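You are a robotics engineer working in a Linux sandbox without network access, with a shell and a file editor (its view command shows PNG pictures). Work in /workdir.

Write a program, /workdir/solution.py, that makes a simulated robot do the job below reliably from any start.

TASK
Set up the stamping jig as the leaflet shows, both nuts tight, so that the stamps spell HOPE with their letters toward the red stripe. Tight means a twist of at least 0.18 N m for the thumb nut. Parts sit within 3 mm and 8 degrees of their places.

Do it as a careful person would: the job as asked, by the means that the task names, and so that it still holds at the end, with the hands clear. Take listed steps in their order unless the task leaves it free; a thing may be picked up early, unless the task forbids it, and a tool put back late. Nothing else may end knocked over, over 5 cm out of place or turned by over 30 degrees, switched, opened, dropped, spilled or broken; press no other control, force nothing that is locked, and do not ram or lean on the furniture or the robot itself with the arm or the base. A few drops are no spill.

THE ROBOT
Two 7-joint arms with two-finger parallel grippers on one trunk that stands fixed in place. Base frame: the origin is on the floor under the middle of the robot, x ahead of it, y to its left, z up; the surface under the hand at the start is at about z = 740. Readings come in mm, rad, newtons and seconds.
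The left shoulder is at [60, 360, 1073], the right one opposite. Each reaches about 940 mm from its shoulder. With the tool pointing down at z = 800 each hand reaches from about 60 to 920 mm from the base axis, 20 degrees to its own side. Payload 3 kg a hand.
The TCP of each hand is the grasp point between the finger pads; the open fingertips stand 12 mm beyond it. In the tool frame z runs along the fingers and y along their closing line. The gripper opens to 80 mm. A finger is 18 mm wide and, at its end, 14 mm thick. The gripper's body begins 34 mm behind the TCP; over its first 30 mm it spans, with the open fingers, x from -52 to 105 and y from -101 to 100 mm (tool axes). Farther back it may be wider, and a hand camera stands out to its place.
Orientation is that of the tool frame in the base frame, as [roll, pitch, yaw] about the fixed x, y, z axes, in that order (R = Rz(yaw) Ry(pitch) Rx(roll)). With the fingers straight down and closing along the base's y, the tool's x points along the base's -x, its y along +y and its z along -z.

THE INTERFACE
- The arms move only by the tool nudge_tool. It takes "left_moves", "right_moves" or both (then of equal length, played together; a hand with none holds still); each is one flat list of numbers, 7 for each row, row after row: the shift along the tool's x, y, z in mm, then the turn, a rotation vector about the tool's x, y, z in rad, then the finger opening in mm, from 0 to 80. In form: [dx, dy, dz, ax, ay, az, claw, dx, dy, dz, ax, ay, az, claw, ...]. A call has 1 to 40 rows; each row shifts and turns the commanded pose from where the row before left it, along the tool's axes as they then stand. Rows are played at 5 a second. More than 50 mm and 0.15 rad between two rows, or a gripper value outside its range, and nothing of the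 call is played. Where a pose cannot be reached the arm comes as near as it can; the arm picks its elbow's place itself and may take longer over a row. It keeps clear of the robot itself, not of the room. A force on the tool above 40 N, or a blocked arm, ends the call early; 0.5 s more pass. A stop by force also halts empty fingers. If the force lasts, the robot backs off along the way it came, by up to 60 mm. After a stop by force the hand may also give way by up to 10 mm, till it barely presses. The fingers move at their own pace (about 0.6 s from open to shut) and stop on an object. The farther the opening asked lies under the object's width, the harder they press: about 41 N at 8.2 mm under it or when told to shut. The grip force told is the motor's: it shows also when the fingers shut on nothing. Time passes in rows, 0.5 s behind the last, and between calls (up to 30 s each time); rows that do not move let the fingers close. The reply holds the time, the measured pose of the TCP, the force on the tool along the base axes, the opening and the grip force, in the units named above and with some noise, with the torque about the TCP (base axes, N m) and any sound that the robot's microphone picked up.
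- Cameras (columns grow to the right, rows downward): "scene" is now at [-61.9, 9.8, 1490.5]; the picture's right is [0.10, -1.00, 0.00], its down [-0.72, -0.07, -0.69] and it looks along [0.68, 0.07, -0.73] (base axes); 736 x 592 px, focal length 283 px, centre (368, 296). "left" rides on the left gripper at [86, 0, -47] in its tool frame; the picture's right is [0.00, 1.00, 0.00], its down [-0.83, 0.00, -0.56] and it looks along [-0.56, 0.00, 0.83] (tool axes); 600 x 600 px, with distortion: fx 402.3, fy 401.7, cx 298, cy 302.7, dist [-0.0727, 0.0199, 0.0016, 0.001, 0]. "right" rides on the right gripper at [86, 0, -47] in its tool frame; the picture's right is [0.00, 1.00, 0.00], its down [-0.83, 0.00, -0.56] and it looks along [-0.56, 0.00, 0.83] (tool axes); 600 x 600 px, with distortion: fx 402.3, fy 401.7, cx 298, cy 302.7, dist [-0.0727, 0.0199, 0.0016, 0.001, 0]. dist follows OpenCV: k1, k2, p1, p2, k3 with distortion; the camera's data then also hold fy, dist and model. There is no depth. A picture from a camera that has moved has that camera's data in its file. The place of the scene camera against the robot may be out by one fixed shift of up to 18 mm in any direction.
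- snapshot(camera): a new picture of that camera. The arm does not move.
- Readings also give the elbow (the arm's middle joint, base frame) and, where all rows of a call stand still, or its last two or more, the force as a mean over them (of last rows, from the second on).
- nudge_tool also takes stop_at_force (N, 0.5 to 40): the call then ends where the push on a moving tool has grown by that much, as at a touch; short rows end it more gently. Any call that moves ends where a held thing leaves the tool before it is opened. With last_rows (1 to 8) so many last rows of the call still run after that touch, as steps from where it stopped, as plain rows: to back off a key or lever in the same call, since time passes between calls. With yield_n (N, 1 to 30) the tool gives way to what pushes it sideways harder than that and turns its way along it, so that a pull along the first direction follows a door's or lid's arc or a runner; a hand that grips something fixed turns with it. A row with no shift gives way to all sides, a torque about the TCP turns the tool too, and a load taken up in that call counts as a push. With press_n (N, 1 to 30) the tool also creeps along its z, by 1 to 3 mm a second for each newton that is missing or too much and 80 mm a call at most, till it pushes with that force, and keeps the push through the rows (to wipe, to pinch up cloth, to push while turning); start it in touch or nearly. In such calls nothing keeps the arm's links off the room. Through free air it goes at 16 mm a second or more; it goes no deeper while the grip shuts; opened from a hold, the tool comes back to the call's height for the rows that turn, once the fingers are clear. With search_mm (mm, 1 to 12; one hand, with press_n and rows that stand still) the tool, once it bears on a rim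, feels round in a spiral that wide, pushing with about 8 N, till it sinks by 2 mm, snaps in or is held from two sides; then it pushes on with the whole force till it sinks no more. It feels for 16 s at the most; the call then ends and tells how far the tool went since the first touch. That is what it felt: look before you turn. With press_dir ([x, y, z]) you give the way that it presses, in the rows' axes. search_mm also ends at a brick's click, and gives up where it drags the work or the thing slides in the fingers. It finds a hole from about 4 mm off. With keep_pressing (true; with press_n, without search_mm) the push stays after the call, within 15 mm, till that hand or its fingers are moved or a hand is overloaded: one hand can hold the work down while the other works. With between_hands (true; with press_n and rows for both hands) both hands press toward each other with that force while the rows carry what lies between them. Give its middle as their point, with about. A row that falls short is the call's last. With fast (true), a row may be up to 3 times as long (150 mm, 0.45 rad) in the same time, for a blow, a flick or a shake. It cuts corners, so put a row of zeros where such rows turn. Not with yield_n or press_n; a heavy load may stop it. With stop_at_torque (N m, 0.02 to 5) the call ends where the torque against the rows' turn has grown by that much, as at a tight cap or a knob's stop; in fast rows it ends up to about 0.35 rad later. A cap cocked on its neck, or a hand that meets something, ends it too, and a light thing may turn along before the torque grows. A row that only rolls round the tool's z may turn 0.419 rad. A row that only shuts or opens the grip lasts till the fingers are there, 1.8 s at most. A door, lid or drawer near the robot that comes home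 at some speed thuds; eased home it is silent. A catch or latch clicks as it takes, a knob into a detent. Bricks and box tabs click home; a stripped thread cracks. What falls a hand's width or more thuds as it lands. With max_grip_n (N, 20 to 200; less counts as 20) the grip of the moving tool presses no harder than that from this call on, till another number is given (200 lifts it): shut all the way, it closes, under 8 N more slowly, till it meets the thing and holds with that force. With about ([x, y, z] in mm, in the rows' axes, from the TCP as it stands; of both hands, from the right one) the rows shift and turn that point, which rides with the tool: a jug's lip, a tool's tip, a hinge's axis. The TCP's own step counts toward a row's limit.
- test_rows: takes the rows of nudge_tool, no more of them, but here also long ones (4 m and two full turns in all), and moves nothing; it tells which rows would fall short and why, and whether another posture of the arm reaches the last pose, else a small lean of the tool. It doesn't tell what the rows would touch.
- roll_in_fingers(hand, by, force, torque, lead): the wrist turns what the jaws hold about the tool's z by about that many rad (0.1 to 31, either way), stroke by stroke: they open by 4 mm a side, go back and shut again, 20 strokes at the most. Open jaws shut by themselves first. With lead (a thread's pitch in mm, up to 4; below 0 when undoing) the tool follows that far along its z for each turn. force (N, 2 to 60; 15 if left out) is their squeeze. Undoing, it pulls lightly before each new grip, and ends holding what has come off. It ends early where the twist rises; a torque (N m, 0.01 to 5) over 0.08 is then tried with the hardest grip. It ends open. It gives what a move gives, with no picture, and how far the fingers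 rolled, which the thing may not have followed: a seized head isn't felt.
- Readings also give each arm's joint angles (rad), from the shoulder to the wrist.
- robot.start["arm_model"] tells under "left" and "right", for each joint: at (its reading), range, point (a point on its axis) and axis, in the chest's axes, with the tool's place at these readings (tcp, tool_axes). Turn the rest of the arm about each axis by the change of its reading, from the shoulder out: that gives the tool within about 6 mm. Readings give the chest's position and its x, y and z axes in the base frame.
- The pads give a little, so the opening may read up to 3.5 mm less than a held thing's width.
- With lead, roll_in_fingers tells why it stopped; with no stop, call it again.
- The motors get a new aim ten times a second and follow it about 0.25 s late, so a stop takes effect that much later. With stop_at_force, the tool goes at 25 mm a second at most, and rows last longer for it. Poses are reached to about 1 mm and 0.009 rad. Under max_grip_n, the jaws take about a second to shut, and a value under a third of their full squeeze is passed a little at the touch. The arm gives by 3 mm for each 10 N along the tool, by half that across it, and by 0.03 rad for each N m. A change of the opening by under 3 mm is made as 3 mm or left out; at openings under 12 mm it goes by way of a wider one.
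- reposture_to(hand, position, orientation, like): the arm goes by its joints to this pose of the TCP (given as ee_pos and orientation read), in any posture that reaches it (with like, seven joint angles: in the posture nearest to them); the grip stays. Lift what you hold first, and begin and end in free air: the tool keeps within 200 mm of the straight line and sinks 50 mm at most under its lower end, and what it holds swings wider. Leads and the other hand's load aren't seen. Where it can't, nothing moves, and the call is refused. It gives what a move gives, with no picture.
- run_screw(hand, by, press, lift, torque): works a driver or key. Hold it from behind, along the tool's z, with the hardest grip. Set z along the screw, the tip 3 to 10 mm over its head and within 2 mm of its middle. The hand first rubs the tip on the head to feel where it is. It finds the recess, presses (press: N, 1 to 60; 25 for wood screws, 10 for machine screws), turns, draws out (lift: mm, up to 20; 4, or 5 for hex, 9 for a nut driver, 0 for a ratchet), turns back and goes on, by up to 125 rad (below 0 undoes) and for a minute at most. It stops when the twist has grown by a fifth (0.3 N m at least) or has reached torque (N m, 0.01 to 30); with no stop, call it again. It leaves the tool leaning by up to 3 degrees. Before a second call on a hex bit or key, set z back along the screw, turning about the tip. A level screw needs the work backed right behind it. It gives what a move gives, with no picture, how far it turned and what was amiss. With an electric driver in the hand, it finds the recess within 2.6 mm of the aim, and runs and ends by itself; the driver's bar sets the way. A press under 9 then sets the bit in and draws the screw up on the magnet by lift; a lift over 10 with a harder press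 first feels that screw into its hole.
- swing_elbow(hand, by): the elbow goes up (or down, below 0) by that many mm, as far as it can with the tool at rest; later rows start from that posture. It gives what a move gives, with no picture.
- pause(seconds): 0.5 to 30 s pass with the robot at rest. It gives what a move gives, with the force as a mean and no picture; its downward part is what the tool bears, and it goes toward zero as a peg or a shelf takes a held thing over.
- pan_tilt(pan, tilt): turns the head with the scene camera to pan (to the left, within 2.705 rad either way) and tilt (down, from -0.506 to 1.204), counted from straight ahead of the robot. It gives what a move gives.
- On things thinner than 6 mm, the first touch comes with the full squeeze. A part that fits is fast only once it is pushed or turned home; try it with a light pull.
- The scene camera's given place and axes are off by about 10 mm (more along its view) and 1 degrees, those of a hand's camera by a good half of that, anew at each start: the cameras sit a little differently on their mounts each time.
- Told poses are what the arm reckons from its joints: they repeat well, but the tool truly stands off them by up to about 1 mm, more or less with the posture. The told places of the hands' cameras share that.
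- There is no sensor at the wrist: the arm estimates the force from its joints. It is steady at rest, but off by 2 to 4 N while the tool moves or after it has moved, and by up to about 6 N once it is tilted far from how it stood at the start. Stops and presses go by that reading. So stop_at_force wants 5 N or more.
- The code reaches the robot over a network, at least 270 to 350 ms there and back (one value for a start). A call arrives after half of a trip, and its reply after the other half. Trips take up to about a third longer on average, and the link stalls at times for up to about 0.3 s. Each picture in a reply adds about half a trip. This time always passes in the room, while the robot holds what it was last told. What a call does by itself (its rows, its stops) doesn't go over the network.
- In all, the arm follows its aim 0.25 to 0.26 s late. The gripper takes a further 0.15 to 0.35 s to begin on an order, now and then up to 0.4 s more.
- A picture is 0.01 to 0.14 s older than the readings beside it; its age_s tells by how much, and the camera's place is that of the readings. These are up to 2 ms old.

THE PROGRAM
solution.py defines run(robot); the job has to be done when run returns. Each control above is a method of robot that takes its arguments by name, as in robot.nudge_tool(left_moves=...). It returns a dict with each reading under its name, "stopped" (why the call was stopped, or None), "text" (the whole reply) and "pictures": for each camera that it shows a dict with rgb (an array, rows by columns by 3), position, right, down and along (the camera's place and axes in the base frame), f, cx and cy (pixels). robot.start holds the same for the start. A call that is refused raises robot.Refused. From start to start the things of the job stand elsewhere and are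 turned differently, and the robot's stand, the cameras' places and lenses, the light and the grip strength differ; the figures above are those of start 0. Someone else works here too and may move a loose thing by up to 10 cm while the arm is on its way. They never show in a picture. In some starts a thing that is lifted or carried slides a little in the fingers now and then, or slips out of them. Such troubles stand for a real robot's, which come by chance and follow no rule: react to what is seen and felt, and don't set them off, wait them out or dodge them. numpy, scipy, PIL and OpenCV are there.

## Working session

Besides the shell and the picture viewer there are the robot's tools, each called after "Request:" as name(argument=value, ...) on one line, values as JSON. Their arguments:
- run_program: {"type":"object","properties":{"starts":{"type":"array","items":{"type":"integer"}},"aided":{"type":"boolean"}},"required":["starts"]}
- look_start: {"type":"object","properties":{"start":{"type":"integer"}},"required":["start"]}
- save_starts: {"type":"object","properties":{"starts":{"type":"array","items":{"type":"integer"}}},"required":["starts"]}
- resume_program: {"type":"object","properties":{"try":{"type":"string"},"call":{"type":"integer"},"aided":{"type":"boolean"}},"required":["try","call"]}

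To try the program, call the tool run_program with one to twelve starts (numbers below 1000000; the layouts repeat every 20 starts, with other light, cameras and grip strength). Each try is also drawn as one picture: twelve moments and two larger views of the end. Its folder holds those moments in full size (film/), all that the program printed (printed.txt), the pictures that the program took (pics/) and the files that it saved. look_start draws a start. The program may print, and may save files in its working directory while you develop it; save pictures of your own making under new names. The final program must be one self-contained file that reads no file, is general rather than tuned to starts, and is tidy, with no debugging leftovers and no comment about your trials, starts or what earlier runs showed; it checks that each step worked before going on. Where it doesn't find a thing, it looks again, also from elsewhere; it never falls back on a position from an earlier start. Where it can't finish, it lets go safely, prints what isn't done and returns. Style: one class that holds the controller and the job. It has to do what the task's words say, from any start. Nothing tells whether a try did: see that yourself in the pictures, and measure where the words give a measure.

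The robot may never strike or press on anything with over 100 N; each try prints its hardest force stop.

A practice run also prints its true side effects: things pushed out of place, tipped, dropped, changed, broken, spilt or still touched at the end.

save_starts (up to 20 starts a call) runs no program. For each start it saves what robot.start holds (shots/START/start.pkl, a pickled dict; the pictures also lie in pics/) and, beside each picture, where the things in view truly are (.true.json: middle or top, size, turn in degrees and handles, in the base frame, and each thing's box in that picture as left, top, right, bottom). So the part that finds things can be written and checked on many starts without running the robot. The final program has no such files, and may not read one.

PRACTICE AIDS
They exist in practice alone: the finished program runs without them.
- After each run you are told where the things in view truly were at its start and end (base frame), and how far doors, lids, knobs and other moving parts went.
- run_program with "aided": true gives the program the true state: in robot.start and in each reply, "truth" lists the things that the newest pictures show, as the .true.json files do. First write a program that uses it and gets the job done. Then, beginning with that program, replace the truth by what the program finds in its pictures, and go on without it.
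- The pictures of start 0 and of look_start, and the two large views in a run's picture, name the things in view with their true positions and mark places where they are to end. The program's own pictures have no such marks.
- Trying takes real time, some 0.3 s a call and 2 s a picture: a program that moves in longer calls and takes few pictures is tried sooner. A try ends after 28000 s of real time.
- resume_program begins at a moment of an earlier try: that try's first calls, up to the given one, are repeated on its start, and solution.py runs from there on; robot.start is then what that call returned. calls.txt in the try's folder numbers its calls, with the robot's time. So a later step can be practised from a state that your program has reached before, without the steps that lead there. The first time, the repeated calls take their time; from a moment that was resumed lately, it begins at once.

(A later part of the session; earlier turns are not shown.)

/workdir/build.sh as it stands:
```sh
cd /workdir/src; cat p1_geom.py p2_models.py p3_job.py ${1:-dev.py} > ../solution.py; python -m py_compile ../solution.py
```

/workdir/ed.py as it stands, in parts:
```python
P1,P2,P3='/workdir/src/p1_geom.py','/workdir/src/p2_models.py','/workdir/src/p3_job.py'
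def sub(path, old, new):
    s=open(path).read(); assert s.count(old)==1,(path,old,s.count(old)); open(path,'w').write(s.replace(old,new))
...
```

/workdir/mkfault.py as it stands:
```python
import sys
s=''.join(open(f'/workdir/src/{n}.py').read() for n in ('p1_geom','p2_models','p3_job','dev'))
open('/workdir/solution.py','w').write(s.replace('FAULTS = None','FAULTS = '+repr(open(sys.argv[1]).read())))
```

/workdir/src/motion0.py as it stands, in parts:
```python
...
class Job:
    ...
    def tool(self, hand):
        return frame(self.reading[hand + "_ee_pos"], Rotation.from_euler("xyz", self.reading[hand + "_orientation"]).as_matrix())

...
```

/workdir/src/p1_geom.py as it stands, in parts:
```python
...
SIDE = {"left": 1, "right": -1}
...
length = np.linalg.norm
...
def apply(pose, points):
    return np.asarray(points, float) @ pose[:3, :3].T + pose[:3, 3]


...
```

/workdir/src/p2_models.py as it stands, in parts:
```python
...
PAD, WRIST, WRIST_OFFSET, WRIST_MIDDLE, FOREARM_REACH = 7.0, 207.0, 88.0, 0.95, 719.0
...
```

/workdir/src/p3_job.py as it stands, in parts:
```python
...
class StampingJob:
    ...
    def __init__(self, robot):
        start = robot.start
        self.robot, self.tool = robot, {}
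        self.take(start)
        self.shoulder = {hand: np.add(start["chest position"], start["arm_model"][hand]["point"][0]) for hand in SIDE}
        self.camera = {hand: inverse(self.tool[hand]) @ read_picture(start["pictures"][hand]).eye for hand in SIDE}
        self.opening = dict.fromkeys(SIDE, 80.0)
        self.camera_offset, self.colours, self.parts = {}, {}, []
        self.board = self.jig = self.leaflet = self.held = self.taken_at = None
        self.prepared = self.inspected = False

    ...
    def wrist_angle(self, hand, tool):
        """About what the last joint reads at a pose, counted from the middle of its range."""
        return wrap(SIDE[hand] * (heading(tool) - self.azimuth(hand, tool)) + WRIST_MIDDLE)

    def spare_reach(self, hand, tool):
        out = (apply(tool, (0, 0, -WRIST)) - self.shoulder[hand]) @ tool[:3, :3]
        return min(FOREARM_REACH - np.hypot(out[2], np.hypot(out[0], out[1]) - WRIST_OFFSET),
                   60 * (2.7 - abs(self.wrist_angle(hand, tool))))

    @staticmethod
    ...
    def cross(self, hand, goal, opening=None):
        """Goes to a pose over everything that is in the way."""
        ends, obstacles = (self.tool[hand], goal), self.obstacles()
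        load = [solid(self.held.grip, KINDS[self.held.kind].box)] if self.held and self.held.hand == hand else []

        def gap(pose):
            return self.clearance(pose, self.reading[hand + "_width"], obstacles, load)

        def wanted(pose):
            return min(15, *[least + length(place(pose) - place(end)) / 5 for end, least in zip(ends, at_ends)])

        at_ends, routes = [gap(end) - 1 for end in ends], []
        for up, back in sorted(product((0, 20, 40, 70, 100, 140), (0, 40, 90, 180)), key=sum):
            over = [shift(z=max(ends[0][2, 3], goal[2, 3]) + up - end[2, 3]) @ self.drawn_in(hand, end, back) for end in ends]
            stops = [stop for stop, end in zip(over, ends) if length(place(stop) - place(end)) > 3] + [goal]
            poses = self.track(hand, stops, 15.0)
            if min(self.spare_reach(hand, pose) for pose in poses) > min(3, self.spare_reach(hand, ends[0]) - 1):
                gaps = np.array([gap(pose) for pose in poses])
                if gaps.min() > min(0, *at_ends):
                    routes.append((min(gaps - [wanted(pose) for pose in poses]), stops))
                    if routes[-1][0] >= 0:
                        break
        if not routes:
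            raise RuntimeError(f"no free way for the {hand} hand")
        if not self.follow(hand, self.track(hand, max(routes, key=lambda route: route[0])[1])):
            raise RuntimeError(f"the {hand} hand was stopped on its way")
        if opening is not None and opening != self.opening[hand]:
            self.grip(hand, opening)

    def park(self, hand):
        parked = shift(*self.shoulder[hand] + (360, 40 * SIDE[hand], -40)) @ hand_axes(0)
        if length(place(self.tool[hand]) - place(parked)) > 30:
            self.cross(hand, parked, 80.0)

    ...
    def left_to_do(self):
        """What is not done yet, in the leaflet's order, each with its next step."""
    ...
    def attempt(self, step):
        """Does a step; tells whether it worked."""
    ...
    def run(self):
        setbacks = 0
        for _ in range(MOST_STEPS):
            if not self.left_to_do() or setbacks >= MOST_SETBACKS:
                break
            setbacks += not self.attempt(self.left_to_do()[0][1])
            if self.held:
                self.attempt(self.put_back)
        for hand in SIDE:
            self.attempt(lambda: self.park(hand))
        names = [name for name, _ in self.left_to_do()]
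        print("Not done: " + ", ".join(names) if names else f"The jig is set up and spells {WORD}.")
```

```bash
cd /workdir && cat lg.sh; grep -n "DROP" runs/026_start6*/log.txt; n=$(grep -n "DROP stamp" runs/026_start61/log.txt | head -1 | cut -d: -f1); sed -n "$((n-5)),$((n+60))p" runs/026_start61/log.txt | cut -c1-260
```

```text
# compact log: lg.sh run from-call to-call
awk -v a=$2 -v b=$3 '{ if (match($0,/^ *#[0-9]+/)) { s=$1; n=substr(s,2)+0 } else if (match($0,/#[0-9]+$/)) n=substr($0,RSTART+1)+0; if (n>=a && n<=b) print }' /workdir/runs/$1/log.txt | grep -v "^ *> \(check_grip\|follow_jig\|settle\|lower_to\|measure\|attempt\|release\|need\|choose_grasp\|move(\|confirm\)" | sed 's/  */ /g; s/ nudge//; s/ rows/ r/; s/cpu[0-9.]*//; s/{.stopped in row.*//; s/, /,/g; s/: the force on the tool changed by as.*/ TOUCH/; s/stopped in row/row/; s/ (\(left\|right\) hand)//; s/{.stop_at_force.: 6}/saf/; s/ lean0.0//g; s/ yaw-\?0.0>/>/g; s/ T\[[^]]*\]//; s/ t[0-9.]* / /; s/ q7 [-0-9.]*//' | grep -v "^ \?< \(settle\|release\|pick\|insert\|attempt\|need\|move\|confirm\|mount_[a-z]*\) *\(True\|False\)\? *$" | if [ -z "$CALLS" ]; then grep -v "^ #"; else cat; fi | cut -c1-${W:-200}
runs/026_start60/log.txt:135:DROP guide 1
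runs/026_start60/log.txt:285:DROP nut 8
runs/026_start60/log.txt:564:DROP stamp 1
runs/026_start61/log.txt:142:DROP guide 4
runs/026_start61/log.txt:251:DROP nut 12
runs/026_start61/log.txt:468:DROP stamp 8
        #243 t886.5 nudge r rows2  p[652.1, -154.1, 860.1] F[-0.5, 0.8, 0.1] T[0.01, 0.02, 0.02] w12.0/41.4 q7 -1.072   
    > check_grip(view244) #244
    < check_grip  grip [ 0.2   0.25 -5.73] pitch -0.2 roll -0.0 found 0.92 at <[  68.2 -202.9  117.2] yaw0.6 lean0.1>  ERR[ 0.1 -0.4  0.2] tilt0 yaw-90.0 cpu0.0
   < pick   cpu0.4
   > insert(<[  0.   30.  101.3] yaw-0.0 lean0.0>) #244
DROP stamp 8
        #246 t893.4 nudge r rows3  p[585.5, 79.3, 917.7] F[0.0, -0.7, 0.6] T[0.09, 0.02, 0.1] w0.0/31.5 q7 -0.702   
   ! insert: the stamp slipped out of the fingers
  ! move: the stamp slipped out of the fingers
 ! mount_stamp: the stamp slipped out of the fingers
< attempt False  cpu0.6
> attempt #246
 > mount_stamp() #246
  > find_stamp(H) #246
        #247 t897.2 nudge r rows15  p[565.0, 50.1, 960.1] F[0.9, 0.4, -0.1] T[-0.11, 0.04, 0.06] w0.0/31.5 q7 0.675   
        #248 t899.3 nudge r rows3  p[565.0, 50.1, 960.1] F[0.8, 0.4, -0.1] T[-0.07, 0.03, 0.04] w79.8/0.0 q7 0.674   
   > follow_jig(view249) #249
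   < follow_jig  <[585.6  49.2 748.9] yaw-0.6 lean0.0> found 0.97 cpu0.1
        #250 t903.9 nudge r rows15  p[637.4, -144.3, 946.7] F[-1.3, -0.6, 3.2] T[0.22, -0.03, 0.1] w79.8/0.2 q7 -0.901   
        #252 t908.4 nudge r rows15  p[555.4, -139.3, 959.6] F[0.3, -0.3, 1.2] T[0.18, 0.06, 0.16] w79.8/0.1 q7 0.389   
        #254 t912.5 nudge r rows9  p[579.8, 114.1, 930.4] F[0.6, 0.0, -0.5] T[0.06, 0.02, 0.21] w79.8/0.2 q7 1.281   
        #256 t915.8 nudge r rows9  p[582.9, 126.9, 929.9] F[0.8, -1.5, 0.2] T[0.08, -0.13, -0.01] w79.8/0.1 q7 0.394   
        #258 t919.1 nudge r rows9  p[571.1, 134.9, 928.9] F[-0.6, -1.0, 0.5] T[0.24, -0.04, 0.08] w79.8/0.1 q7 -0.52   
  < find_stamp  stampO<[  64.9 -125.1   71.9] yaw-0.1 lean0.0>0.79 stampE<[  64.2 -166.2   72.1] yaw0.7 lean0.0>0.71 stampP<[  64.2 -245.2   72.2] yaw0.6 lean0.0>0.77 stampH<[-29.7  86.9  68.5] yaw93.2 lean88.7>0.92 cpu8.3
 < mount_stamp   cpu8.3
< attempt True  cpu8.3
> attempt #259
 > mount_stamp() #259
  > move(stampH<[-29.7  86.9  68.5] yaw93.2 lean88.7>,(right),(.),(<[  65. -205.   72.] yaw90.0 lean0.0>)) #259
   > choose_grasp(stampH<[-29.7  86.9  68.5] yaw93.2 lean88.7>,(right),(.),(<[  65. -205.   72.] yaw90.0 lean0.0>)) #259
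   < choose_grasp plan[r <[-0.   9.7 -7.2] yaw-90.0 lean47.8> o26 m11.5]  cpu4.0
   > pick(stampH<[-29.7  86.9  68.5] yaw93.2 lean88.7>,plan[r <[-0.   9.7 -7.2] yaw-90.0 lean47.8> o26 m11.5]) #259
        #260 t934.3 nudge r rows13  p[560.9, 132.2, 909.2] F[-1.2, -1.1, -0.1] T[0.27, -0.09, 0.28] w79.8/0.1 q7 -0.799  {'right hand out of reach, approached as far as the arm can': 'row 11 (row 11: the arm would meet the other arm; short by 8.0 mm and 0.0 ra
   ! pick: the right hand was stopped on its way
  ! move: the right hand was stopped on its way
 ! mount_stamp: the right hand was stopped on its way
< attempt False  cpu4.1
> attempt #260
 > mount_stamp() #260
  > move(stampH<[-29.7  86.9  68.5] yaw93.2 lean88.7>,(right),(.),(<[  65. -205.   72.] yaw90.0 lean0.0>)) #260
   > choose_grasp(stampH<[-29.7  86.9  68.5] yaw93.2 lean88.7>,(right),(.),(<[  65. -205.   72.] yaw90.0 lean0.0>)) #260
   < choose_grasp plan[r <[-0.   9.7 -7.2] yaw-90.0 lean47.8> o26 m11.5]  cpu4.1
   > pick(stampH<[-29.7  86.9  68.5] yaw93.2 lean88.7>,plan[r <[-0.   9.7 -7.2] yaw-90.0 lean47.8> o26 m11.5]) #260
        #261 t939.5 nudge r rows4  p[560.9, 132.0, 908.9] F[-1.1, -1.3, -0.2] T[0.28, -0.06, 0.28] w79.8/0.0 q7 -0.799  {'right hand out of reach, approached as far as the arm can': 'row 1 (row 1: the arm would meet the other arm; short by 1.0 mm and 0.052 rad
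   ! pick: the right hand was stopped on its way
  ! move: the right hand was stopped on its way
 ! mount_stamp: the right hand was stopped on its way
< attempt False  cpu4.1
> attempt #261
 > mount_stamp() #261
  > move(stampH<[-29.7  86.9  68.5] yaw93.2 lean88.7>,(right),(.),(<[  65. -205.   72.] yaw90.0 lean0.0>)) #261
   > choose_grasp(stampH<[-29.7  86.9  68.5] yaw93.2 lean88.7>,(right),(.),(<[  65. -205.   72.] yaw90.0 lean0.0>)) #261
   < choose_grasp plan[r <[-0.   9.7 -7.2] yaw-90.0 lean47.8> o26 m11.5]  cpu3.7
   > pick(stampH<[-29.7  86.9  68.5] yaw93.2 lean88.7>,plan[r <[-0.   9.7 -7.2] yaw-90.0 lean47.8> o26 m11.5]) #261
        #262 t944.2 nudge r rows4  p[560.9, 132.1, 908.9] F[-1.1, -1.2, -0.2] T[0.27, -0.08, 0.28] w79.8/0.0 q7 -0.799  {'right hand out of reach, approached as far as the arm can': 'row 1 (row 1: the arm would meet the other arm; short by 1.0 mm and 0.052 rad
   ! pick: the right hand was stopped on its way
  ! move: the right hand was stopped on its way
 ! mount_stamp: the right hand was stopped on its way
< attempt False  cpu3.7
> attempt #262
 > mount_stamp() #262
  > move(stampH<[-29.7  86.9  68.5] yaw93.2 lean88.7>,(right),(.),(<[  65. -205.   72.] yaw90.0 lean0.0>)) #262
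   > choose_grasp(stampH<[-29.7  86.9  68.5] yaw93.2 lean88.7>,(right),(.),(<[  65. -205.   72.] yaw90.0 lean0.0>)) #262
   < choose_grasp plan[r <[-0.   9.7 -7.2] yaw-90.0 lean47.8> o26 m11.5]  cpu5.1
   > pick(stampH<[-29.7  86.9  68.5] yaw93.2 lean88.7>,plan[r <[-0.   9.7 -7.2] yaw-90.0 lean47.8> o26 m11.5]) #262
        #263 t950.4 nudge r rows4  p[560.9, 132.1, 908.9] F[-1.1, -1.3, -0.2] T[0.28, -0.07, 0.28] w79.8/0.0 q7 -0.799  {'right hand out of reach, approached as far as the arm can': 'row 1 (row 1: the arm would meet the other arm; short by 1.0 mm and 0.052 rad
```

View /workdir/runs/026_start61/film.png

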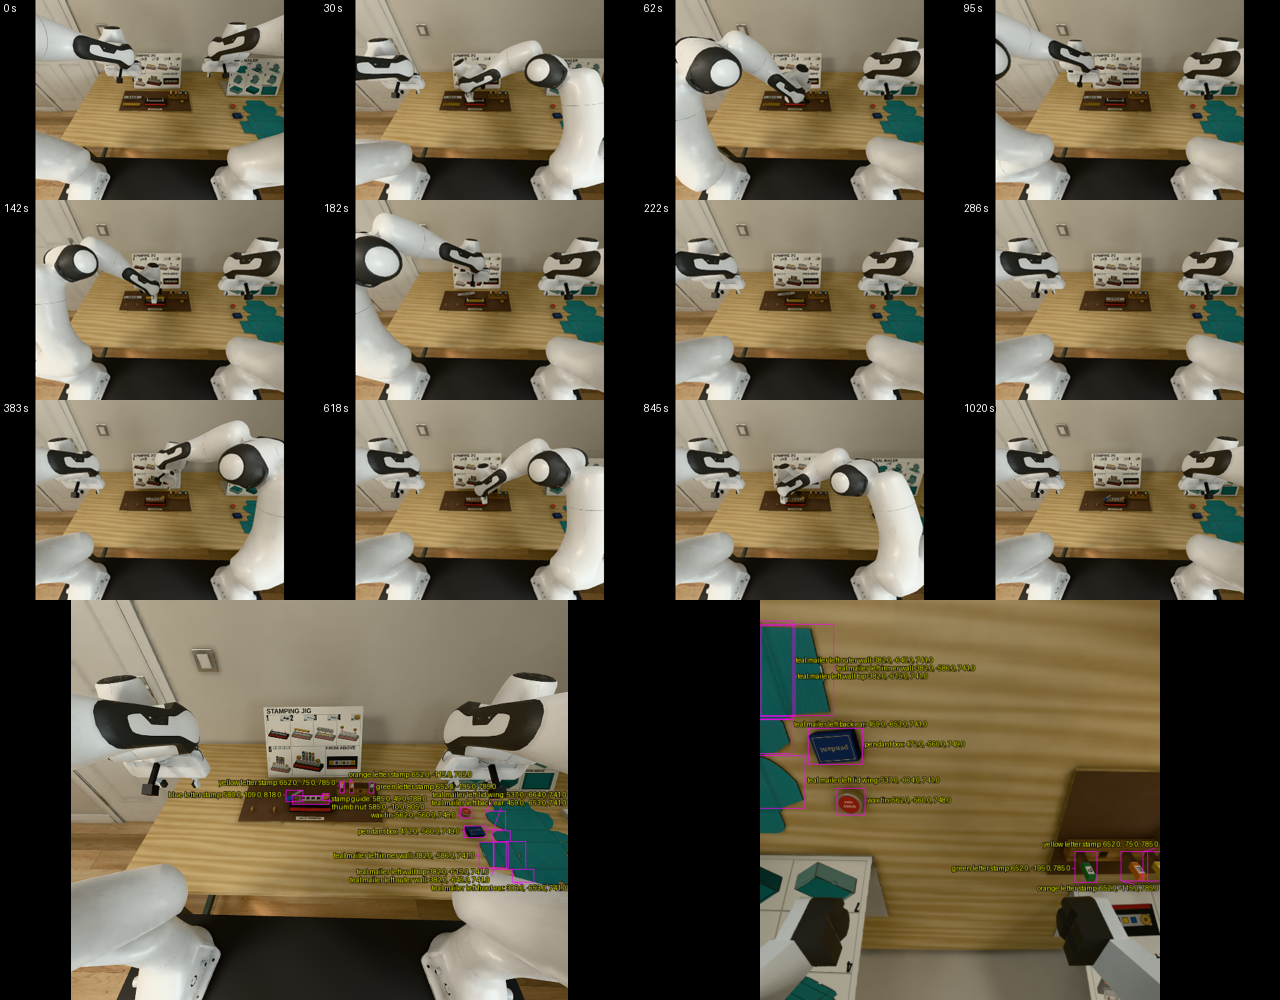

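```bash
cd /workdir && W=170 sh lg.sh 026_start60 60 460 | grep -v "follow_jig\|lower_to\|check_grip\|< measure\|letter" | head -130
```

```text
 < confirm <[635.8 50.3 777.8] yaw-179.9> 
 > mount_bar(guide) #62
 < need (guide<[-66.9 49.9 20.2] yaw2.6>) 
 < choose_grasp plan[l <[-0. 30.8 -2. ] yaw-90.0 lean6.4> o32 m7.0] 
 > pick(guide<[-66.9 49.9 20.2] yaw2.6>,plan[l <[-0. 30.8 -2. ] yaw-90.0 lean6.4> o32 m7.0]) #62
 > insert(<[ 0. 0. 49.3]>) #71
DROP guide 1
 ! insert: the guide slipped out of the fingers
 ! move: the guide slipped out of the fingers
 ! mount_bar: the guide slipped out of the fingers
 > mount_bar(guide) #73
 > find_loose((view76,view78,view80,view83,view85,view87)) #87
 < find_loose guide<[-67.7 48.5 20.2] yaw2.3>0.98 nut<[ 13.8 -272.8 14.2]>0.90 nut<[ 131.7 -252.5 14.6]>0.86 
 < need (guide<[-67.7 48.5 20.2] yaw2.3>) 
 < choose_grasp plan[l <[-0. 28.4 -2.2] yaw-90.0 lean15.2> o33 m10.4] 
 > pick(guide<[-67.7 48.5 20.2] yaw2.3>,plan[l <[-0. 28.4 -2.2] yaw-90.0 lean15.2> o33 m10.4]) #87
 ! pick: the guide slipped out of the fingers
 ! move: the guide slipped out of the fingers
 ! mount_bar: the guide slipped out of the fingers
 > mount_bar(guide) #96
 > find_loose((view99,view101,view103,view106,view108,view110)) #110
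 < find_loose guide<[-68.3 49.3 20.1] yaw2.2>0.98 nut<[ 13.6 -273. 14.1]>0.88 nut<[ 131.5 -252.6 14.3]>0.86 
 < need (guide<[-68.3 49.3 20.1] yaw2.2>) 
 < choose_grasp plan[l <[ 0. -9.6 2.2] yaw-90.0 lean16.7> o33 m10.7] 
 > pick(guide<[-68.3 49.3 20.1] yaw2.2>,plan[l <[ 0. -9.6 2.2] yaw-90.0 lean16.7> o33 m10.7]) #110
 > insert(<[ 0. 0. 49.3]>) #120
 < confirm <[636.2 49.9 797.9] yaw-0.1> 
 > mount_nut() #136
 < need (nut<[ 13.6 -273. 14.1]>,nut<[ 131.5 -252.6 14.3]>) 
 < choose_grasp plan[r <[-0. -0. 1.5] yaw65.9> o40 m11.5] 
 > pick(nut<[ 13.6 -273. 14.1]>,plan[r <[-0. -0. 1.5] yaw65.9> o40 m11.5]) #136
 > insert(<[ 0. -60. 69.] yaw24.1>,.) #148
DROP nut 8
 ! insert: the nut slipped out of the fingers
 ! mount_nut: the nut slipped out of the fingers
 > mount_nut() #150
 > find_loose((view154,view156,view158,view161,view163,view165)) #165
 < find_loose nut<[ 0.8 -59.7 69.8]>0.97 nut<[ 131.9 -252.6 14.2]>0.88 
 > find_loose((view167,view169,view171,view154,view156,view158,view161,view163)) #171
 < find_loose nut<[ 131.8 -252.6 14.6]>0.91 nut<[ 1. -59.7 69.8]>0.98 
 < need (nut<[ 1. -59.7 69.8]>,nut<[ 131.8 -252.6 14.6]>) 
 < choose_grasp plan[r <[-0. -0. 1.5] yaw90.0> o40 m11.5] 
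 > pick(nut<[ 1. -59.7 69.8]>,plan[r <[-0. -0. 1.5] yaw90.0> o40 m11.5]) #171
 > insert(<[ 0. -60. 69.] yaw0.1>,.) #181
 > tighten(nut<[ 0. -60. 69.]>) #191
 < tighten 0.89 nut<[ 0. -60. 63.3]> ERR[-0.4 0.3 -0.2] tilt0 yaw70.0 
 > mount_nut() #210
 < need (nut<[ 131.8 -252.6 14.6]>) 
 < choose_grasp plan[r <[ 0. -0. 1.5] yaw126.7> o40 m11.5] 
 > pick(nut<[ 131.8 -252.6 14.6]>,plan[r <[ 0. -0. 1.5] yaw126.7> o40 m11.5]) #210
 > insert(<[ 0. 60. 69.] yaw-36.6>,.) #219
 > tighten(nut<[ 0. 60. 69.]>) #234
 < tighten 0.86 nut<[ 0. 60. 63.3]> ERR[-0. -0.6 -0.2] tilt0 yaw119.0 
 > mount_stamp() #254
 < choose_grasp plan[r <[-0. -0. -6.] yaw90.0> o26 m11.5] 
 > pick(stampH<[ 63.9 -204.6 72. ] yaw-0.2>,plan[r <[-0. -0. -6.] yaw90.0> o26 m11.5]) #254
 > insert(<[ 0. 30. 101.3]>) #264
 < confirm <[636.3 79.9 849.9] yaw-0.5> 
 > mount_stamp() #279
 < choose_grasp plan[r <[-0. -0. -6.] yaw90.0> o26 m11.5] 
 > pick(stampO<[ 63.7 -125.2 72.1] yaw-3.2>,plan[r <[-0. -0. -6.] yaw90.0> o26 m11.5]) #279
 > insert(<[ 0. 10. 101.3]>) #289
DROP stamp 1
 ! insert: the stamp slipped out of the fingers
 ! move: the stamp slipped out of the fingers
 ! mount_stamp: the stamp slipped out of the fingers
 > mount_stamp() #291
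 > find_stamp(O) #291
 < find_stamp stampE<[ 64. -166. 72.1] yaw-1.4>0.61 stampP<[ 64. -245.3 72.1] yaw-0.3>0.79 stampO<[ 31.1 -216.3 5.6] yaw98.4 lean89.7>0.88 
 > mount_stamp() #304
 < choose_grasp 
 > move_aside(stampO<[ 31.1 -216.3 5.6] yaw98.4 lean89.7>,(.,.),.) #304
 < choose_grasp 
 < move_aside False 
 < choose_grasp plan[r <[-0. -0. -6.] yaw90.0> o26 m11.5] 
 > pick(stampP<[ 64. -245.3 72.1] yaw-0.3>,plan[r <[-0. -0. -6.] yaw90.0> o26 m11.5]) #304
 > insert(<[ 0. -10. 101.3]>) #313
 < confirm <[635.7 39.7 849.9] yaw-0.7> 
 > mount_stamp() #328
 < choose_grasp 
 > move_aside(stampO<[ 31.1 -216.3 5.6] yaw98.4 lean89.7>,(.,.),.) #328
 < choose_grasp 
 < move_aside False 
 < choose_grasp plan[r <[-0. -0. -6.] yaw90.0> o26 m11.5] 
 > pick(stampE<[ 64. -166. 72.1] yaw-1.4>,plan[r <[-0. -0. -6.] yaw90.0> o26 m11.5]) #328
 > insert(<[ 0. -30. 101.3]>) #338
 < confirm <[636. 19.5 850.1] yaw-1.0> 
 > mount_stamp() #354
 < choose_grasp 
 > move_aside(stampO<[ 31.1 -216.3 5.6] yaw98.4 lean89.7>,(.,.),.) #354
 < choose_grasp 
 < move_aside False 
 > drag(stampO<[ 31.1 -216.3 5.6] yaw98.4 lean89.7>) #354
 > plan_drag(stampO<[ 31.1 -216.3 5.6] yaw98.4 lean89.7>) #354
 < plan_drag (right,<[ 667.9 -130.1 772.4]>,[-25. 0. 0.]) 
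 < drag True 
 > mount_stamp() #362
 > find_stamp(O) #362
 < find_stamp stampO<[ 6.7 -217.2 6. ] yaw99.4 lean89.7>0.89 
 > mount_stamp() #375
 < choose_grasp 
 > move_aside(stampO<[ 6.7 -217.2 6. ] yaw99.4 lean89.7>,(.,.),.) #375
 < choose_grasp plan[r <[ 0. 10.6 -35.5] yaw90.0 lean89.0> o26 m11.4] 
 > pick(stampO<[ 6.7 -217.2 6. ] yaw99.4 lean89.7>,plan[r <[ 0. 10.6 -35.5] yaw90.0 lean89.0> o26 m11.4]) #375
 < choose_grasp 
 < choose_grasp 
 < choose_grasp 
 < choose_grasp 
 < choose_grasp 
 < choose_grasp plan[r <[-0. 11.1 -7. ] yaw-90.0 lean48.1> o26 m11.4] 
 < move_aside True 
 > mount_stamp() #389
 > find_stamp(O) #389
 < find_stamp stampO<[ -12.3 -223.5 6.4] yaw108.0 lean89.9>0.92 
 > mount_stamp() #402
 < choose_grasp plan[r <[-0. 11.2 -7.1] yaw-90.0 lean47.9> o26 m11.4] 
 > pick(stampO<[ -12.3 -223.5 6.4] yaw108.0 lean89.9>,plan[r <[-0. 11.2 -7.1] yaw-90.0 lean47.9> o26 m11.4]) #402
 > insert(<[ 65. -245. 72.] yaw90.0>) #411
 > find_label(stampO<[ 65. -245. 72.] yaw90.0>) #425
 < find_label True 
 > mount_stamp() #430
 < choose_grasp plan[r <[-0. -0. -6.] yaw90.0> o26 m11.5] 
 > pick(stampO<[ 66.3 -245.5 72. ] yaw93.0>,plan[r <[-0. -0. -6.] yaw90.0> o26 m11.5]) #430
 > insert(<[ 0. 10. 101.3]>) #439
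 < confirm <[636.1 59.4 849.9] yaw1.5> 
 > inspect() #455
 < confirm <[635.3 19.8 849.9] yaw-0.4> 
 < confirm <[635.8 80.3 849.8] yaw-0.1> 
 < confirm <[635.9 40.1 849.9] yaw0.6> 
 < confirm <[636.2 59.8 849.8] yaw0.5> 
```

```bash
cd /workdir && cat ed.py && python - <<'EOF'
from ed import *
sub(P3, '''        self.camera_offset, self.colours, self.parts = {}, {}, []
''', '''        self.camera_offset, self.colours, self.parts, self.barred = {}, {}, [], []
''')
sub(P3, '''        out = (apply(tool, (0, 0, -WRIST)) - self.shoulder[hand]) @ tool[:3, :3]
        return min(FOREARM_REACH - np.hypot(out[2], np.hypot(out[0], out[1]) - WRIST_OFFSET),
                   60 * (2.7 - abs(self.wrist_angle(hand, tool))))
''', '''        """How far a pose is from the arm's limits, and from where its wrist has just failed to get."""
        wrist = apply(tool, (0, 0, -WRIST))
        out = (wrist - self.shoulder[hand]) @ tool[:3, :3]
        return min(FOREARM_REACH - np.hypot(out[2], np.hypot(out[0], out[1]) - WRIST_OFFSET),
                   60 * (2.7 - abs(self.wrist_angle(hand, tool))), *[length(wrist - point) - 30 for point in self.barred])
''')
sub(P3, '''            raise RuntimeError(f"the {hand} hand was stopped on its way")
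''', '''            self.barred.append(apply(goal, (0, 0, -WRIST)))
            raise RuntimeError(f"the {hand} hand was stopped on its way")
''')
sub(P3, '''            setbacks += not self.attempt(self.left_to_do()[0][1])
''', '''            if self.attempt(self.left_to_do()[0][1]):
                self.barred.clear()
            else:
                setbacks += 1
''')
sub(P3, "(360, 40 * SIDE[hand], -40)", "(340, 150 * SIDE[hand], -40)")
EOF
grep -n "out of reach" runs/026_start61/log.txt | head -2 | cut -c100-600; cat /tmp/mc_nut-up.txt | cut -c1-220
```

```text
P1,P2,P3='/workdir/src/p1_geom.py','/workdir/src/p2_models.py','/workdir/src/p3_job.py'
def sub(path, old, new):
    s=open(path).read(); assert s.count(old)==1,(path,old,s.count(old)); open(path,'w').write(s.replace(old,new))
def between(path, a, b, new):
    s=open(path).read(); assert s.count(a)==1,(a,s.count(a)); i=s.index(a); j=s.index(b,i+1); open(path,'w').write(s[:i]+new+s[j:])
.28] w79.8/0.1 q7 -0.799  {'right hand out of reach, approached as far as the arm can': 'row 11 (row 11: the arm would meet the other arm; short by 8.0 mm and 0.0 rad)'} OUTOFREACH
28] w79.8/0.0 q7 -0.799  {'right hand out of reach, approached as far as the arm can': 'row 1 (row 1: the arm would meet the other arm; short by 1.0 mm and 0.052 rad)'} OUTOFREACH
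FAIL 1 lay11 k0 (127,-227) yaw162 cpu13 !!the nut cannot be reached mount_nut>work_on !!no nut is in sight mount_nut>need RuntimeError('no nut is in sight')
ok   0 lay17 k0 (-54,-272) yaw-174 cpu36 nl(yaw147,lean53,o35,m8.8) aside[ -51. -230.]96 nr(yaw12,lean36,o35,m10.2) aside[ -50. -230.]23 nr(yaw90,lean0,o40,m11.5)
ok   2 lay17 k0 (-110,-169) yaw57 cpu40 nr(yaw-161,lean46,o40,m8.9) aside[ -50. -230.]103 nr(yaw123,lean10,o40,m9.8) aside[ -50. -230.]46 nr(yaw90,lean0,o40,m11.5)
ok   3 lay16 k0 (-62,63) yaw30 cpu40 nl(yaw-166,lean52,o40,m9.0) aside[-50. 191.]97 nr(yaw77,lean25,o38,m10.0) aside[-50. 190.]39 nl(yaw-90,lean0,o40,m11.5)
ok   4 lay15 k0 (11,140) yaw-151 cpu39 nl(yaw11,lean40,o40,m8.8) aside[ 14. 190.]109 nl(yaw11,lean47,o40,m10.4) aside[ 15. 190.]14 nl(yaw-90,lean0,o40,m11.5)
ok   6 lay11 k0 (-34,-128) yaw-45 cpu43 nl(yaw-155,lean54,o40,m9.0) aside[ -50. -190.]95 nr(yaw-34,lean28,o40,m10.2) aside[ -50. -190.]33 nl(yaw-90,lean0,o40,m11.5)
ok   5 lay14 k0 (89,-63) yaw-77 cpu86 nl(yaw-154,lean28,o40,m8.6) aside[  14. -150.]103 nl(yaw-166,lean45,o40,m8.2) aside[ -21. -150.]86 nr(yaw8,lean8,o40,m9.5) aside[ -21. -150.]66 nr(yaw30,lean0,o40,m11.5)
ok   7 lay19 k0 (113,51) yaw-99 cpu44 nr(yaw171,lean32,o40,m8.6) aside[-50. 190.]117 nr(yaw161,lean54,o40,m9.0) aside[-50. 189.]95 nr(yaw-123,lean9,o40,m10.0) aside[-50. 190.]31 nr(yaw90,lean0,o40,m11.5)
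FAIL 8 lay15 k0 (137,-150) yaw104 cpu20 !!the nut cannot be reached mount_nut>work_on !!no nut is in sight mount_nut>need RuntimeError('no nut is in sight')
ok   9 lay10 k0 (65,113) yaw130 cpu23 nl(yaw-88,lean20,o40,m8.5) aside[ 15. 189.]111 nl(yaw-80,lean29,o40,m10.1) aside[ 15. 190.]26 nl(yaw-90,lean0,o40,m11.5)
ok   10 lay16 k0 (-70,75) yaw-126 cpu53 nl(yaw168,lean53,o40,m9.0) aside[-50. 191.]96 nr(yaw77,lean21,o37,m10.0) aside[-50. 190.]37 nl(yaw-90,lean0,o40,m11.5)
ok   11 lay3 k0 (-52,-229) yaw104 cpu43 nr(yaw167,lean52,o40,m8.9) aside[ -50. -231.]97 nr(yaw80,lean9,o40,m9.8) aside[ -50. -230.]51 nr(yaw90,lean0,o40,m11.5)
ok   13 lay18 k0 (102,67) yaw-86 cpu47 nl(yaw172,lean27,o40,m8.6) aside[ 15. 191.]120 nl(yaw-109,lean45,o40,m8.9) aside[ 15. 191.]104 nl(yaw-104,lean40,o37,m10.4) aside[ 15. 190.]22 nl(yaw-90,lean0,o40,m11.5)
ok   12 lay13 k0 (126,-207) yaw-115 cpu62 nr(yaw-178,lean1,o39,m7.5) aside[  15. -190.]167 nr(yaw-159,lean45,o40,m8.8) aside[ -50. -230.]104 nr(yaw-57,lean10,o37,m9.7) aside[ -50. -230.]53 nr(yaw90,lean0,o40,m11.5)
ok   15 lay18 k0 (26,-226) yaw79 cpu61 nr(yaw-178,lean45,o40,m8.8) aside[ -20. -231.]104 nr(yaw74,lean28,o37,m8.4) aside[ -50. -231.]87 nr(yaw80,lean13,o40,m9.7) aside[ -50. -230.]50 nr(yaw90,lean0,o40,m11.5)
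ok   16 lay12 k0 (-11,-249) yaw-55 cpu32 nr(yaw19,lean28,o40,m8.6) aside[ -50. -229.]102 nr(yaw103,lean8,o40,m9.8) aside[ -50. -230.]37 nl(yaw-90,lean0,o40,m11.5)
ok   14 lay3 k0 (65,-84) yaw26 cpu138 nl(yaw-54,lean11,o40,m0.9) aside[  15. -120.]163 nl(yaw-36,lean10,o32,m7.1) aside[ -50. -230.]163 nr(yaw141,lean54,o40,m8.9) aside[ -50. -231.]95 nr(yaw80,lean17,o40,m9.8) aside[ -50
ok   17 lay15 k0 (-68,-120) yaw-26 cpu55 nl(yaw-133,lean53,o40,m9.0) aside[ -50. -229.]96 nr(yaw123,lean10,o40,m9.8) aside[ -50. -230.]43 nr(yaw90,lean0,o40,m11.5)
ok   18 lay18 k0 (132,-42) yaw52 cpu28 nr(yaw-152,lean35,o36,m8.5) aside[ -50. -230.]114 nr(yaw-57,lean8,o40,m9.9) aside[ -50. -230.]56 nr(yaw90,lean0,o40,m11.5)
FAIL 19 lay13 k0 (120,-169) yaw-158 cpu27 nr(yaw3,lean0,o39,m8.1) !!no free spot for the nut mount_nut>work_on><genexpr>><lambda>>move_aside>move_aside HELD
ok   20 lay18 k0 (-3,-236) yaw8 cpu29 nr(yaw-13,lean29,o40,m8.5) aside[ -50. -229.]102 nr(yaw-77,lean13,o40,m10.0) aside[ -50. -230.]48 nr(yaw90,lean0,o40,m11.5)
ok   21 lay8 k0 (42,142) yaw-28 cpu18 nl(yaw-88,lean24,o40,m8.5) aside[ 15. 189.]107 nl(yaw-103,lean26,o40,m10.3) aside[-20. 190.]15 nl(yaw-90,lean0,o40,m11.5)
ok   22 lay16 k0 (-72,-251) yaw55 cpu45 nr(yaw158,lean51,o40,m9.0) aside[ -50. -231.]98 nr(yaw80,lean14,o40,m9.9) aside[ -50. -230.]50 nr(yaw90,lean0,o40,m11.5)
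ok   24 lay10 k0 (-102,37) yaw115 cpu73 nr(yaw-155,lean46,o40,m8.9) aside[ -51. -120.]103 nr(yaw169,lean13,o39,m9.5) aside[ -50. -120.]54 nr(yaw90,lean0,o40,m11.5)
ok   23 lay0 k0 (-67,25) yaw-11 cpu153 nr(yaw152,lean54,o40,m8.9) aside[-50. 189.]95 nr(yaw57,lean6,o39,m9.7) aside[-50. 190.]64 nl(yaw-90,lean0,o40,m11.5)
ok   25 lay12 k0 (-125,-195) yaw-48 cpu92 nr(yaw132,lean45,o40,m8.9) aside[ -50. -191.]104 nr(yaw80,lean15,o40,m9.8) aside[ -50. -190.]48 nl(yaw-90,lean0,o40,m11.5)
ok   26 lay17 k0 (-63,-260) yaw77 cpu103 nr(yaw141,lean53,o40,m9.0) aside[ -50. -231.]96 nr(yaw80,lean9,o40,m9.8) aside[ -50. -230.]54 nr(yaw90,lean0,o40,m11.5)
ok   27 lay0 k0 (-42,-237) yaw-64 cpu74 nr(yaw173,lean54,o40,m8.9) aside[ -50. -231.]95 nr(yaw80,lean11,o37,m9.7) aside[ -50. -230.]53 nr(yaw90,lean0,o40,m11.5)
ok   29 lay18 k0 (-24,-280) yaw-94 cpu26 nr(yaw176,lean54,o40,m9.0) aside[ -50. -231.]95 nr(yaw82,lean16,o40,m9.8) aside[ -50. -230.]46 nr(yaw90,lean0,o40,m11.5)
ok   28 lay14 k0 (109,47) yaw-168 cpu50 nl(yaw173,lean30,o40,m8.6) aside[ 15. 191.]119 nr(yaw-175,lean46,o40,m8.6) aside[-50. 190.]103 nr(yaw-123,lean18,o37,m9.4) aside[-50. 190.]58 nl(yaw-90,lean0,o40,m11.5)
```

```bash
cd /workdir && export OMP_NUM_THREADS=1 OPENBLAS_NUM_THREADS=1 && sh build.sh && timeout 500 python mock.py 1 2>&1 | tail -5 | cut -c1-300; python mkfault.py faults.txt; python -m py_compile solution.py
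```

```text
    return self._map_async(func, iterable, mapstar, chunksize).get()
           ~~~~~~~~~~~~~~~~~~~~~~~~~~~~~~~~~~~~~~~~~~~~~~~~~~~~~~~^^
    raise self._value
KeyError: 1
```

```bash
cd /workdir && export OMP_NUM_THREADS=1 OPENBLAS_NUM_THREADS=1 && tail -12 mock.py | cut -c1-220; sh build.sh; timeout 500 python mock.py 2>&1 | tail -18 | cut -c1-160; python mkfault.py faults.txt; python -m py_compile solution.py
```

```text
    g['print'] = lambda *a: job.said.append(' '.join(map(str, a)))
    job = J(robot); robot.job = job; job.said = []; job.laid = []
    return job, robot
def one(n):
    import time; cv2.setNumThreads(1)
    job, robot = make(n); t0 = time.time()
    try: job.run()
    except RuntimeError as e: pass
    sys.stdout.write(f'{n} t{robot.t:.0f} calls{robot.n} spare{robot.worst:.0f} cpu{time.time() - t0:.0f} ' + ' '.join(job.said) + '\n'); sys.stdout.flush()
if __name__ == '__main__':
    from multiprocessing import Pool
    Pool(2).map(one, list(map(int, sys.argv[1:])) if sys.argv[1:] else sorted(LAY), 1)
2 t843 calls148 spare11 cpu19 pl(yaw90,lean21,o40,m10.7) gl(yaw90,lean24,o40,m11.1) nr(yaw18,lean0,o40,m11.4) nr(yaw90,lean0,o40,m11.5) sHr sOr sPr sEr The jig 
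0 t833 calls148 spare14 cpu36 pl gl(yaw-88,lean9,o32,m9.0) nr(yaw128,lean0,o40,m11.5) nr(yaw68,lean0,o40,m11.5) sHr sOr sPr sEr The jig is set up and spells HOP
3 t840 calls148 spare12 cpu21 pl gl(yaw90,lean29,o40,m9.7) nr(yaw90,lean0,o40,m11.5) nr(yaw55,lean0,o40,m11.5) sHr sOr sPr sEr The jig is set up and spells HOPE
4 t1013 calls201 spare8 cpu38 pl gl(yaw90,lean29,o40,m9.7) nr(yaw-158,lean27,o40,m9.1) aside[  15. -150.]14 nr(yaw166,lean0,o40,m7.3) nr(yaw25,lean13,o39,m11.2)
8 t937 calls177 spare2 cpu69 pl gl nr(yaw35,lean0,o40,m11.5) nr(yaw180,lean25,o37,m3.2) aside[ -20. -120.]0 nl(yaw-146,lean0,o35,m9.5) sHr(yaw90,lean7,o26,m11.4
9 t900 calls169 spare10 cpu39 pl gl nr(yaw149,lean0,o40,m11.5) nr(yaw53,lean28,o40,m7.0) aside[  15. -230.]0 nr(yaw177,lean0,o40,m11.4) sHr sOr sPr sEr The jig 
11 t863 calls152 spare-2 cpu20 pl(yaw90,lean20,o40,m10.6) gl(yaw90,lean25,o40,m11.0) nr(yaw80,lean0,o40,m11.5) nl(yaw-146,lean0,o40,m11.5) sHr(yaw90,lean23,o26,
12 t937 calls177 spare-1 cpu27 pl(yaw90,lean21,o40,m10.7) gl(yaw-88,lean9,o40,m11.1) nr(yaw179,lean0,o40,m11.4) nr(yaw25,lean11,o40,m10.7) aside[  15. -190.]0 n
10 t931 calls174 spare6 cpu50 pl gl(yaw90,lean29,o40,m9.6) nr(yaw49,lean0,o40,m11.5) nr(yaw-179,lean6,o40,m10.8) aside[  15. -190.]0 nr(yaw175,lean0,o40,m11.4) 
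13 t840 calls148 spare11 cpu8 pl(yaw90,lean27,o40,m9.0) gl nr(yaw-180,lean0,o40,m8.5) nr(yaw90,lean0,o40,m11.5) sHr sOr sPr sEr The jig is set up and spells HOP
15 t930 calls174 spare9 cpu14 pl(yaw90,lean21,o40,m10.7) gl(yaw90,lean24,o40,m11.1) nr(yaw180,lean0,o34,m6.9) nr(yaw177,lean19,o40,m11.3) aside[ -50. -150.]0 nr
14 t921 calls174 spare9 cpu22 pl(yaw90,lean21,o40,m10.7) gl(yaw90,lean24,o40,m11.1) nr(yaw21,lean0,o40,m11.5) nr(yaw63,lean17,o40,m11.4) aside[ -50. -230.]0 nr(
16 t922 calls174 spare9 cpu12 pl(yaw90,lean21,o40,m10.7) gl nr(yaw2,lean0,o40,m11.4) nr(yaw-177,lean40,o37,m11.2) aside[ -50. -190.]0 nr(yaw90,lean0,o40,m11.5) 
18 t898 calls169 spare5 cpu21 pl(yaw-90,lean2,o40,m11.5) gl nr(yaw90,lean0,o40,m11.5) nr(yaw141,lean12,o39,m10.7) aside[ -20. -230.]0 nr(yaw47,lean0,o40,m11.5) 
17 t895 calls169 spare19 cpu46 pl gl nr(yaw82,lean0,o40,m11.5) nr(yaw-177,lean14,o40,m11.0) aside[ -20. -190.]0 nr(yaw30,lean0,o40,m11.5) sHr sOr sPr sEr The ji
19 t914 calls174 spare15 cpu16 pl gl nr(yaw55,lean0,o40,m11.5) nr(yaw173,lean35,o40,m11.3) aside[ -50. -230.]0 nr(yaw90,lean0,o40,m11.5) sHr sOr sPr sEr The jig
```

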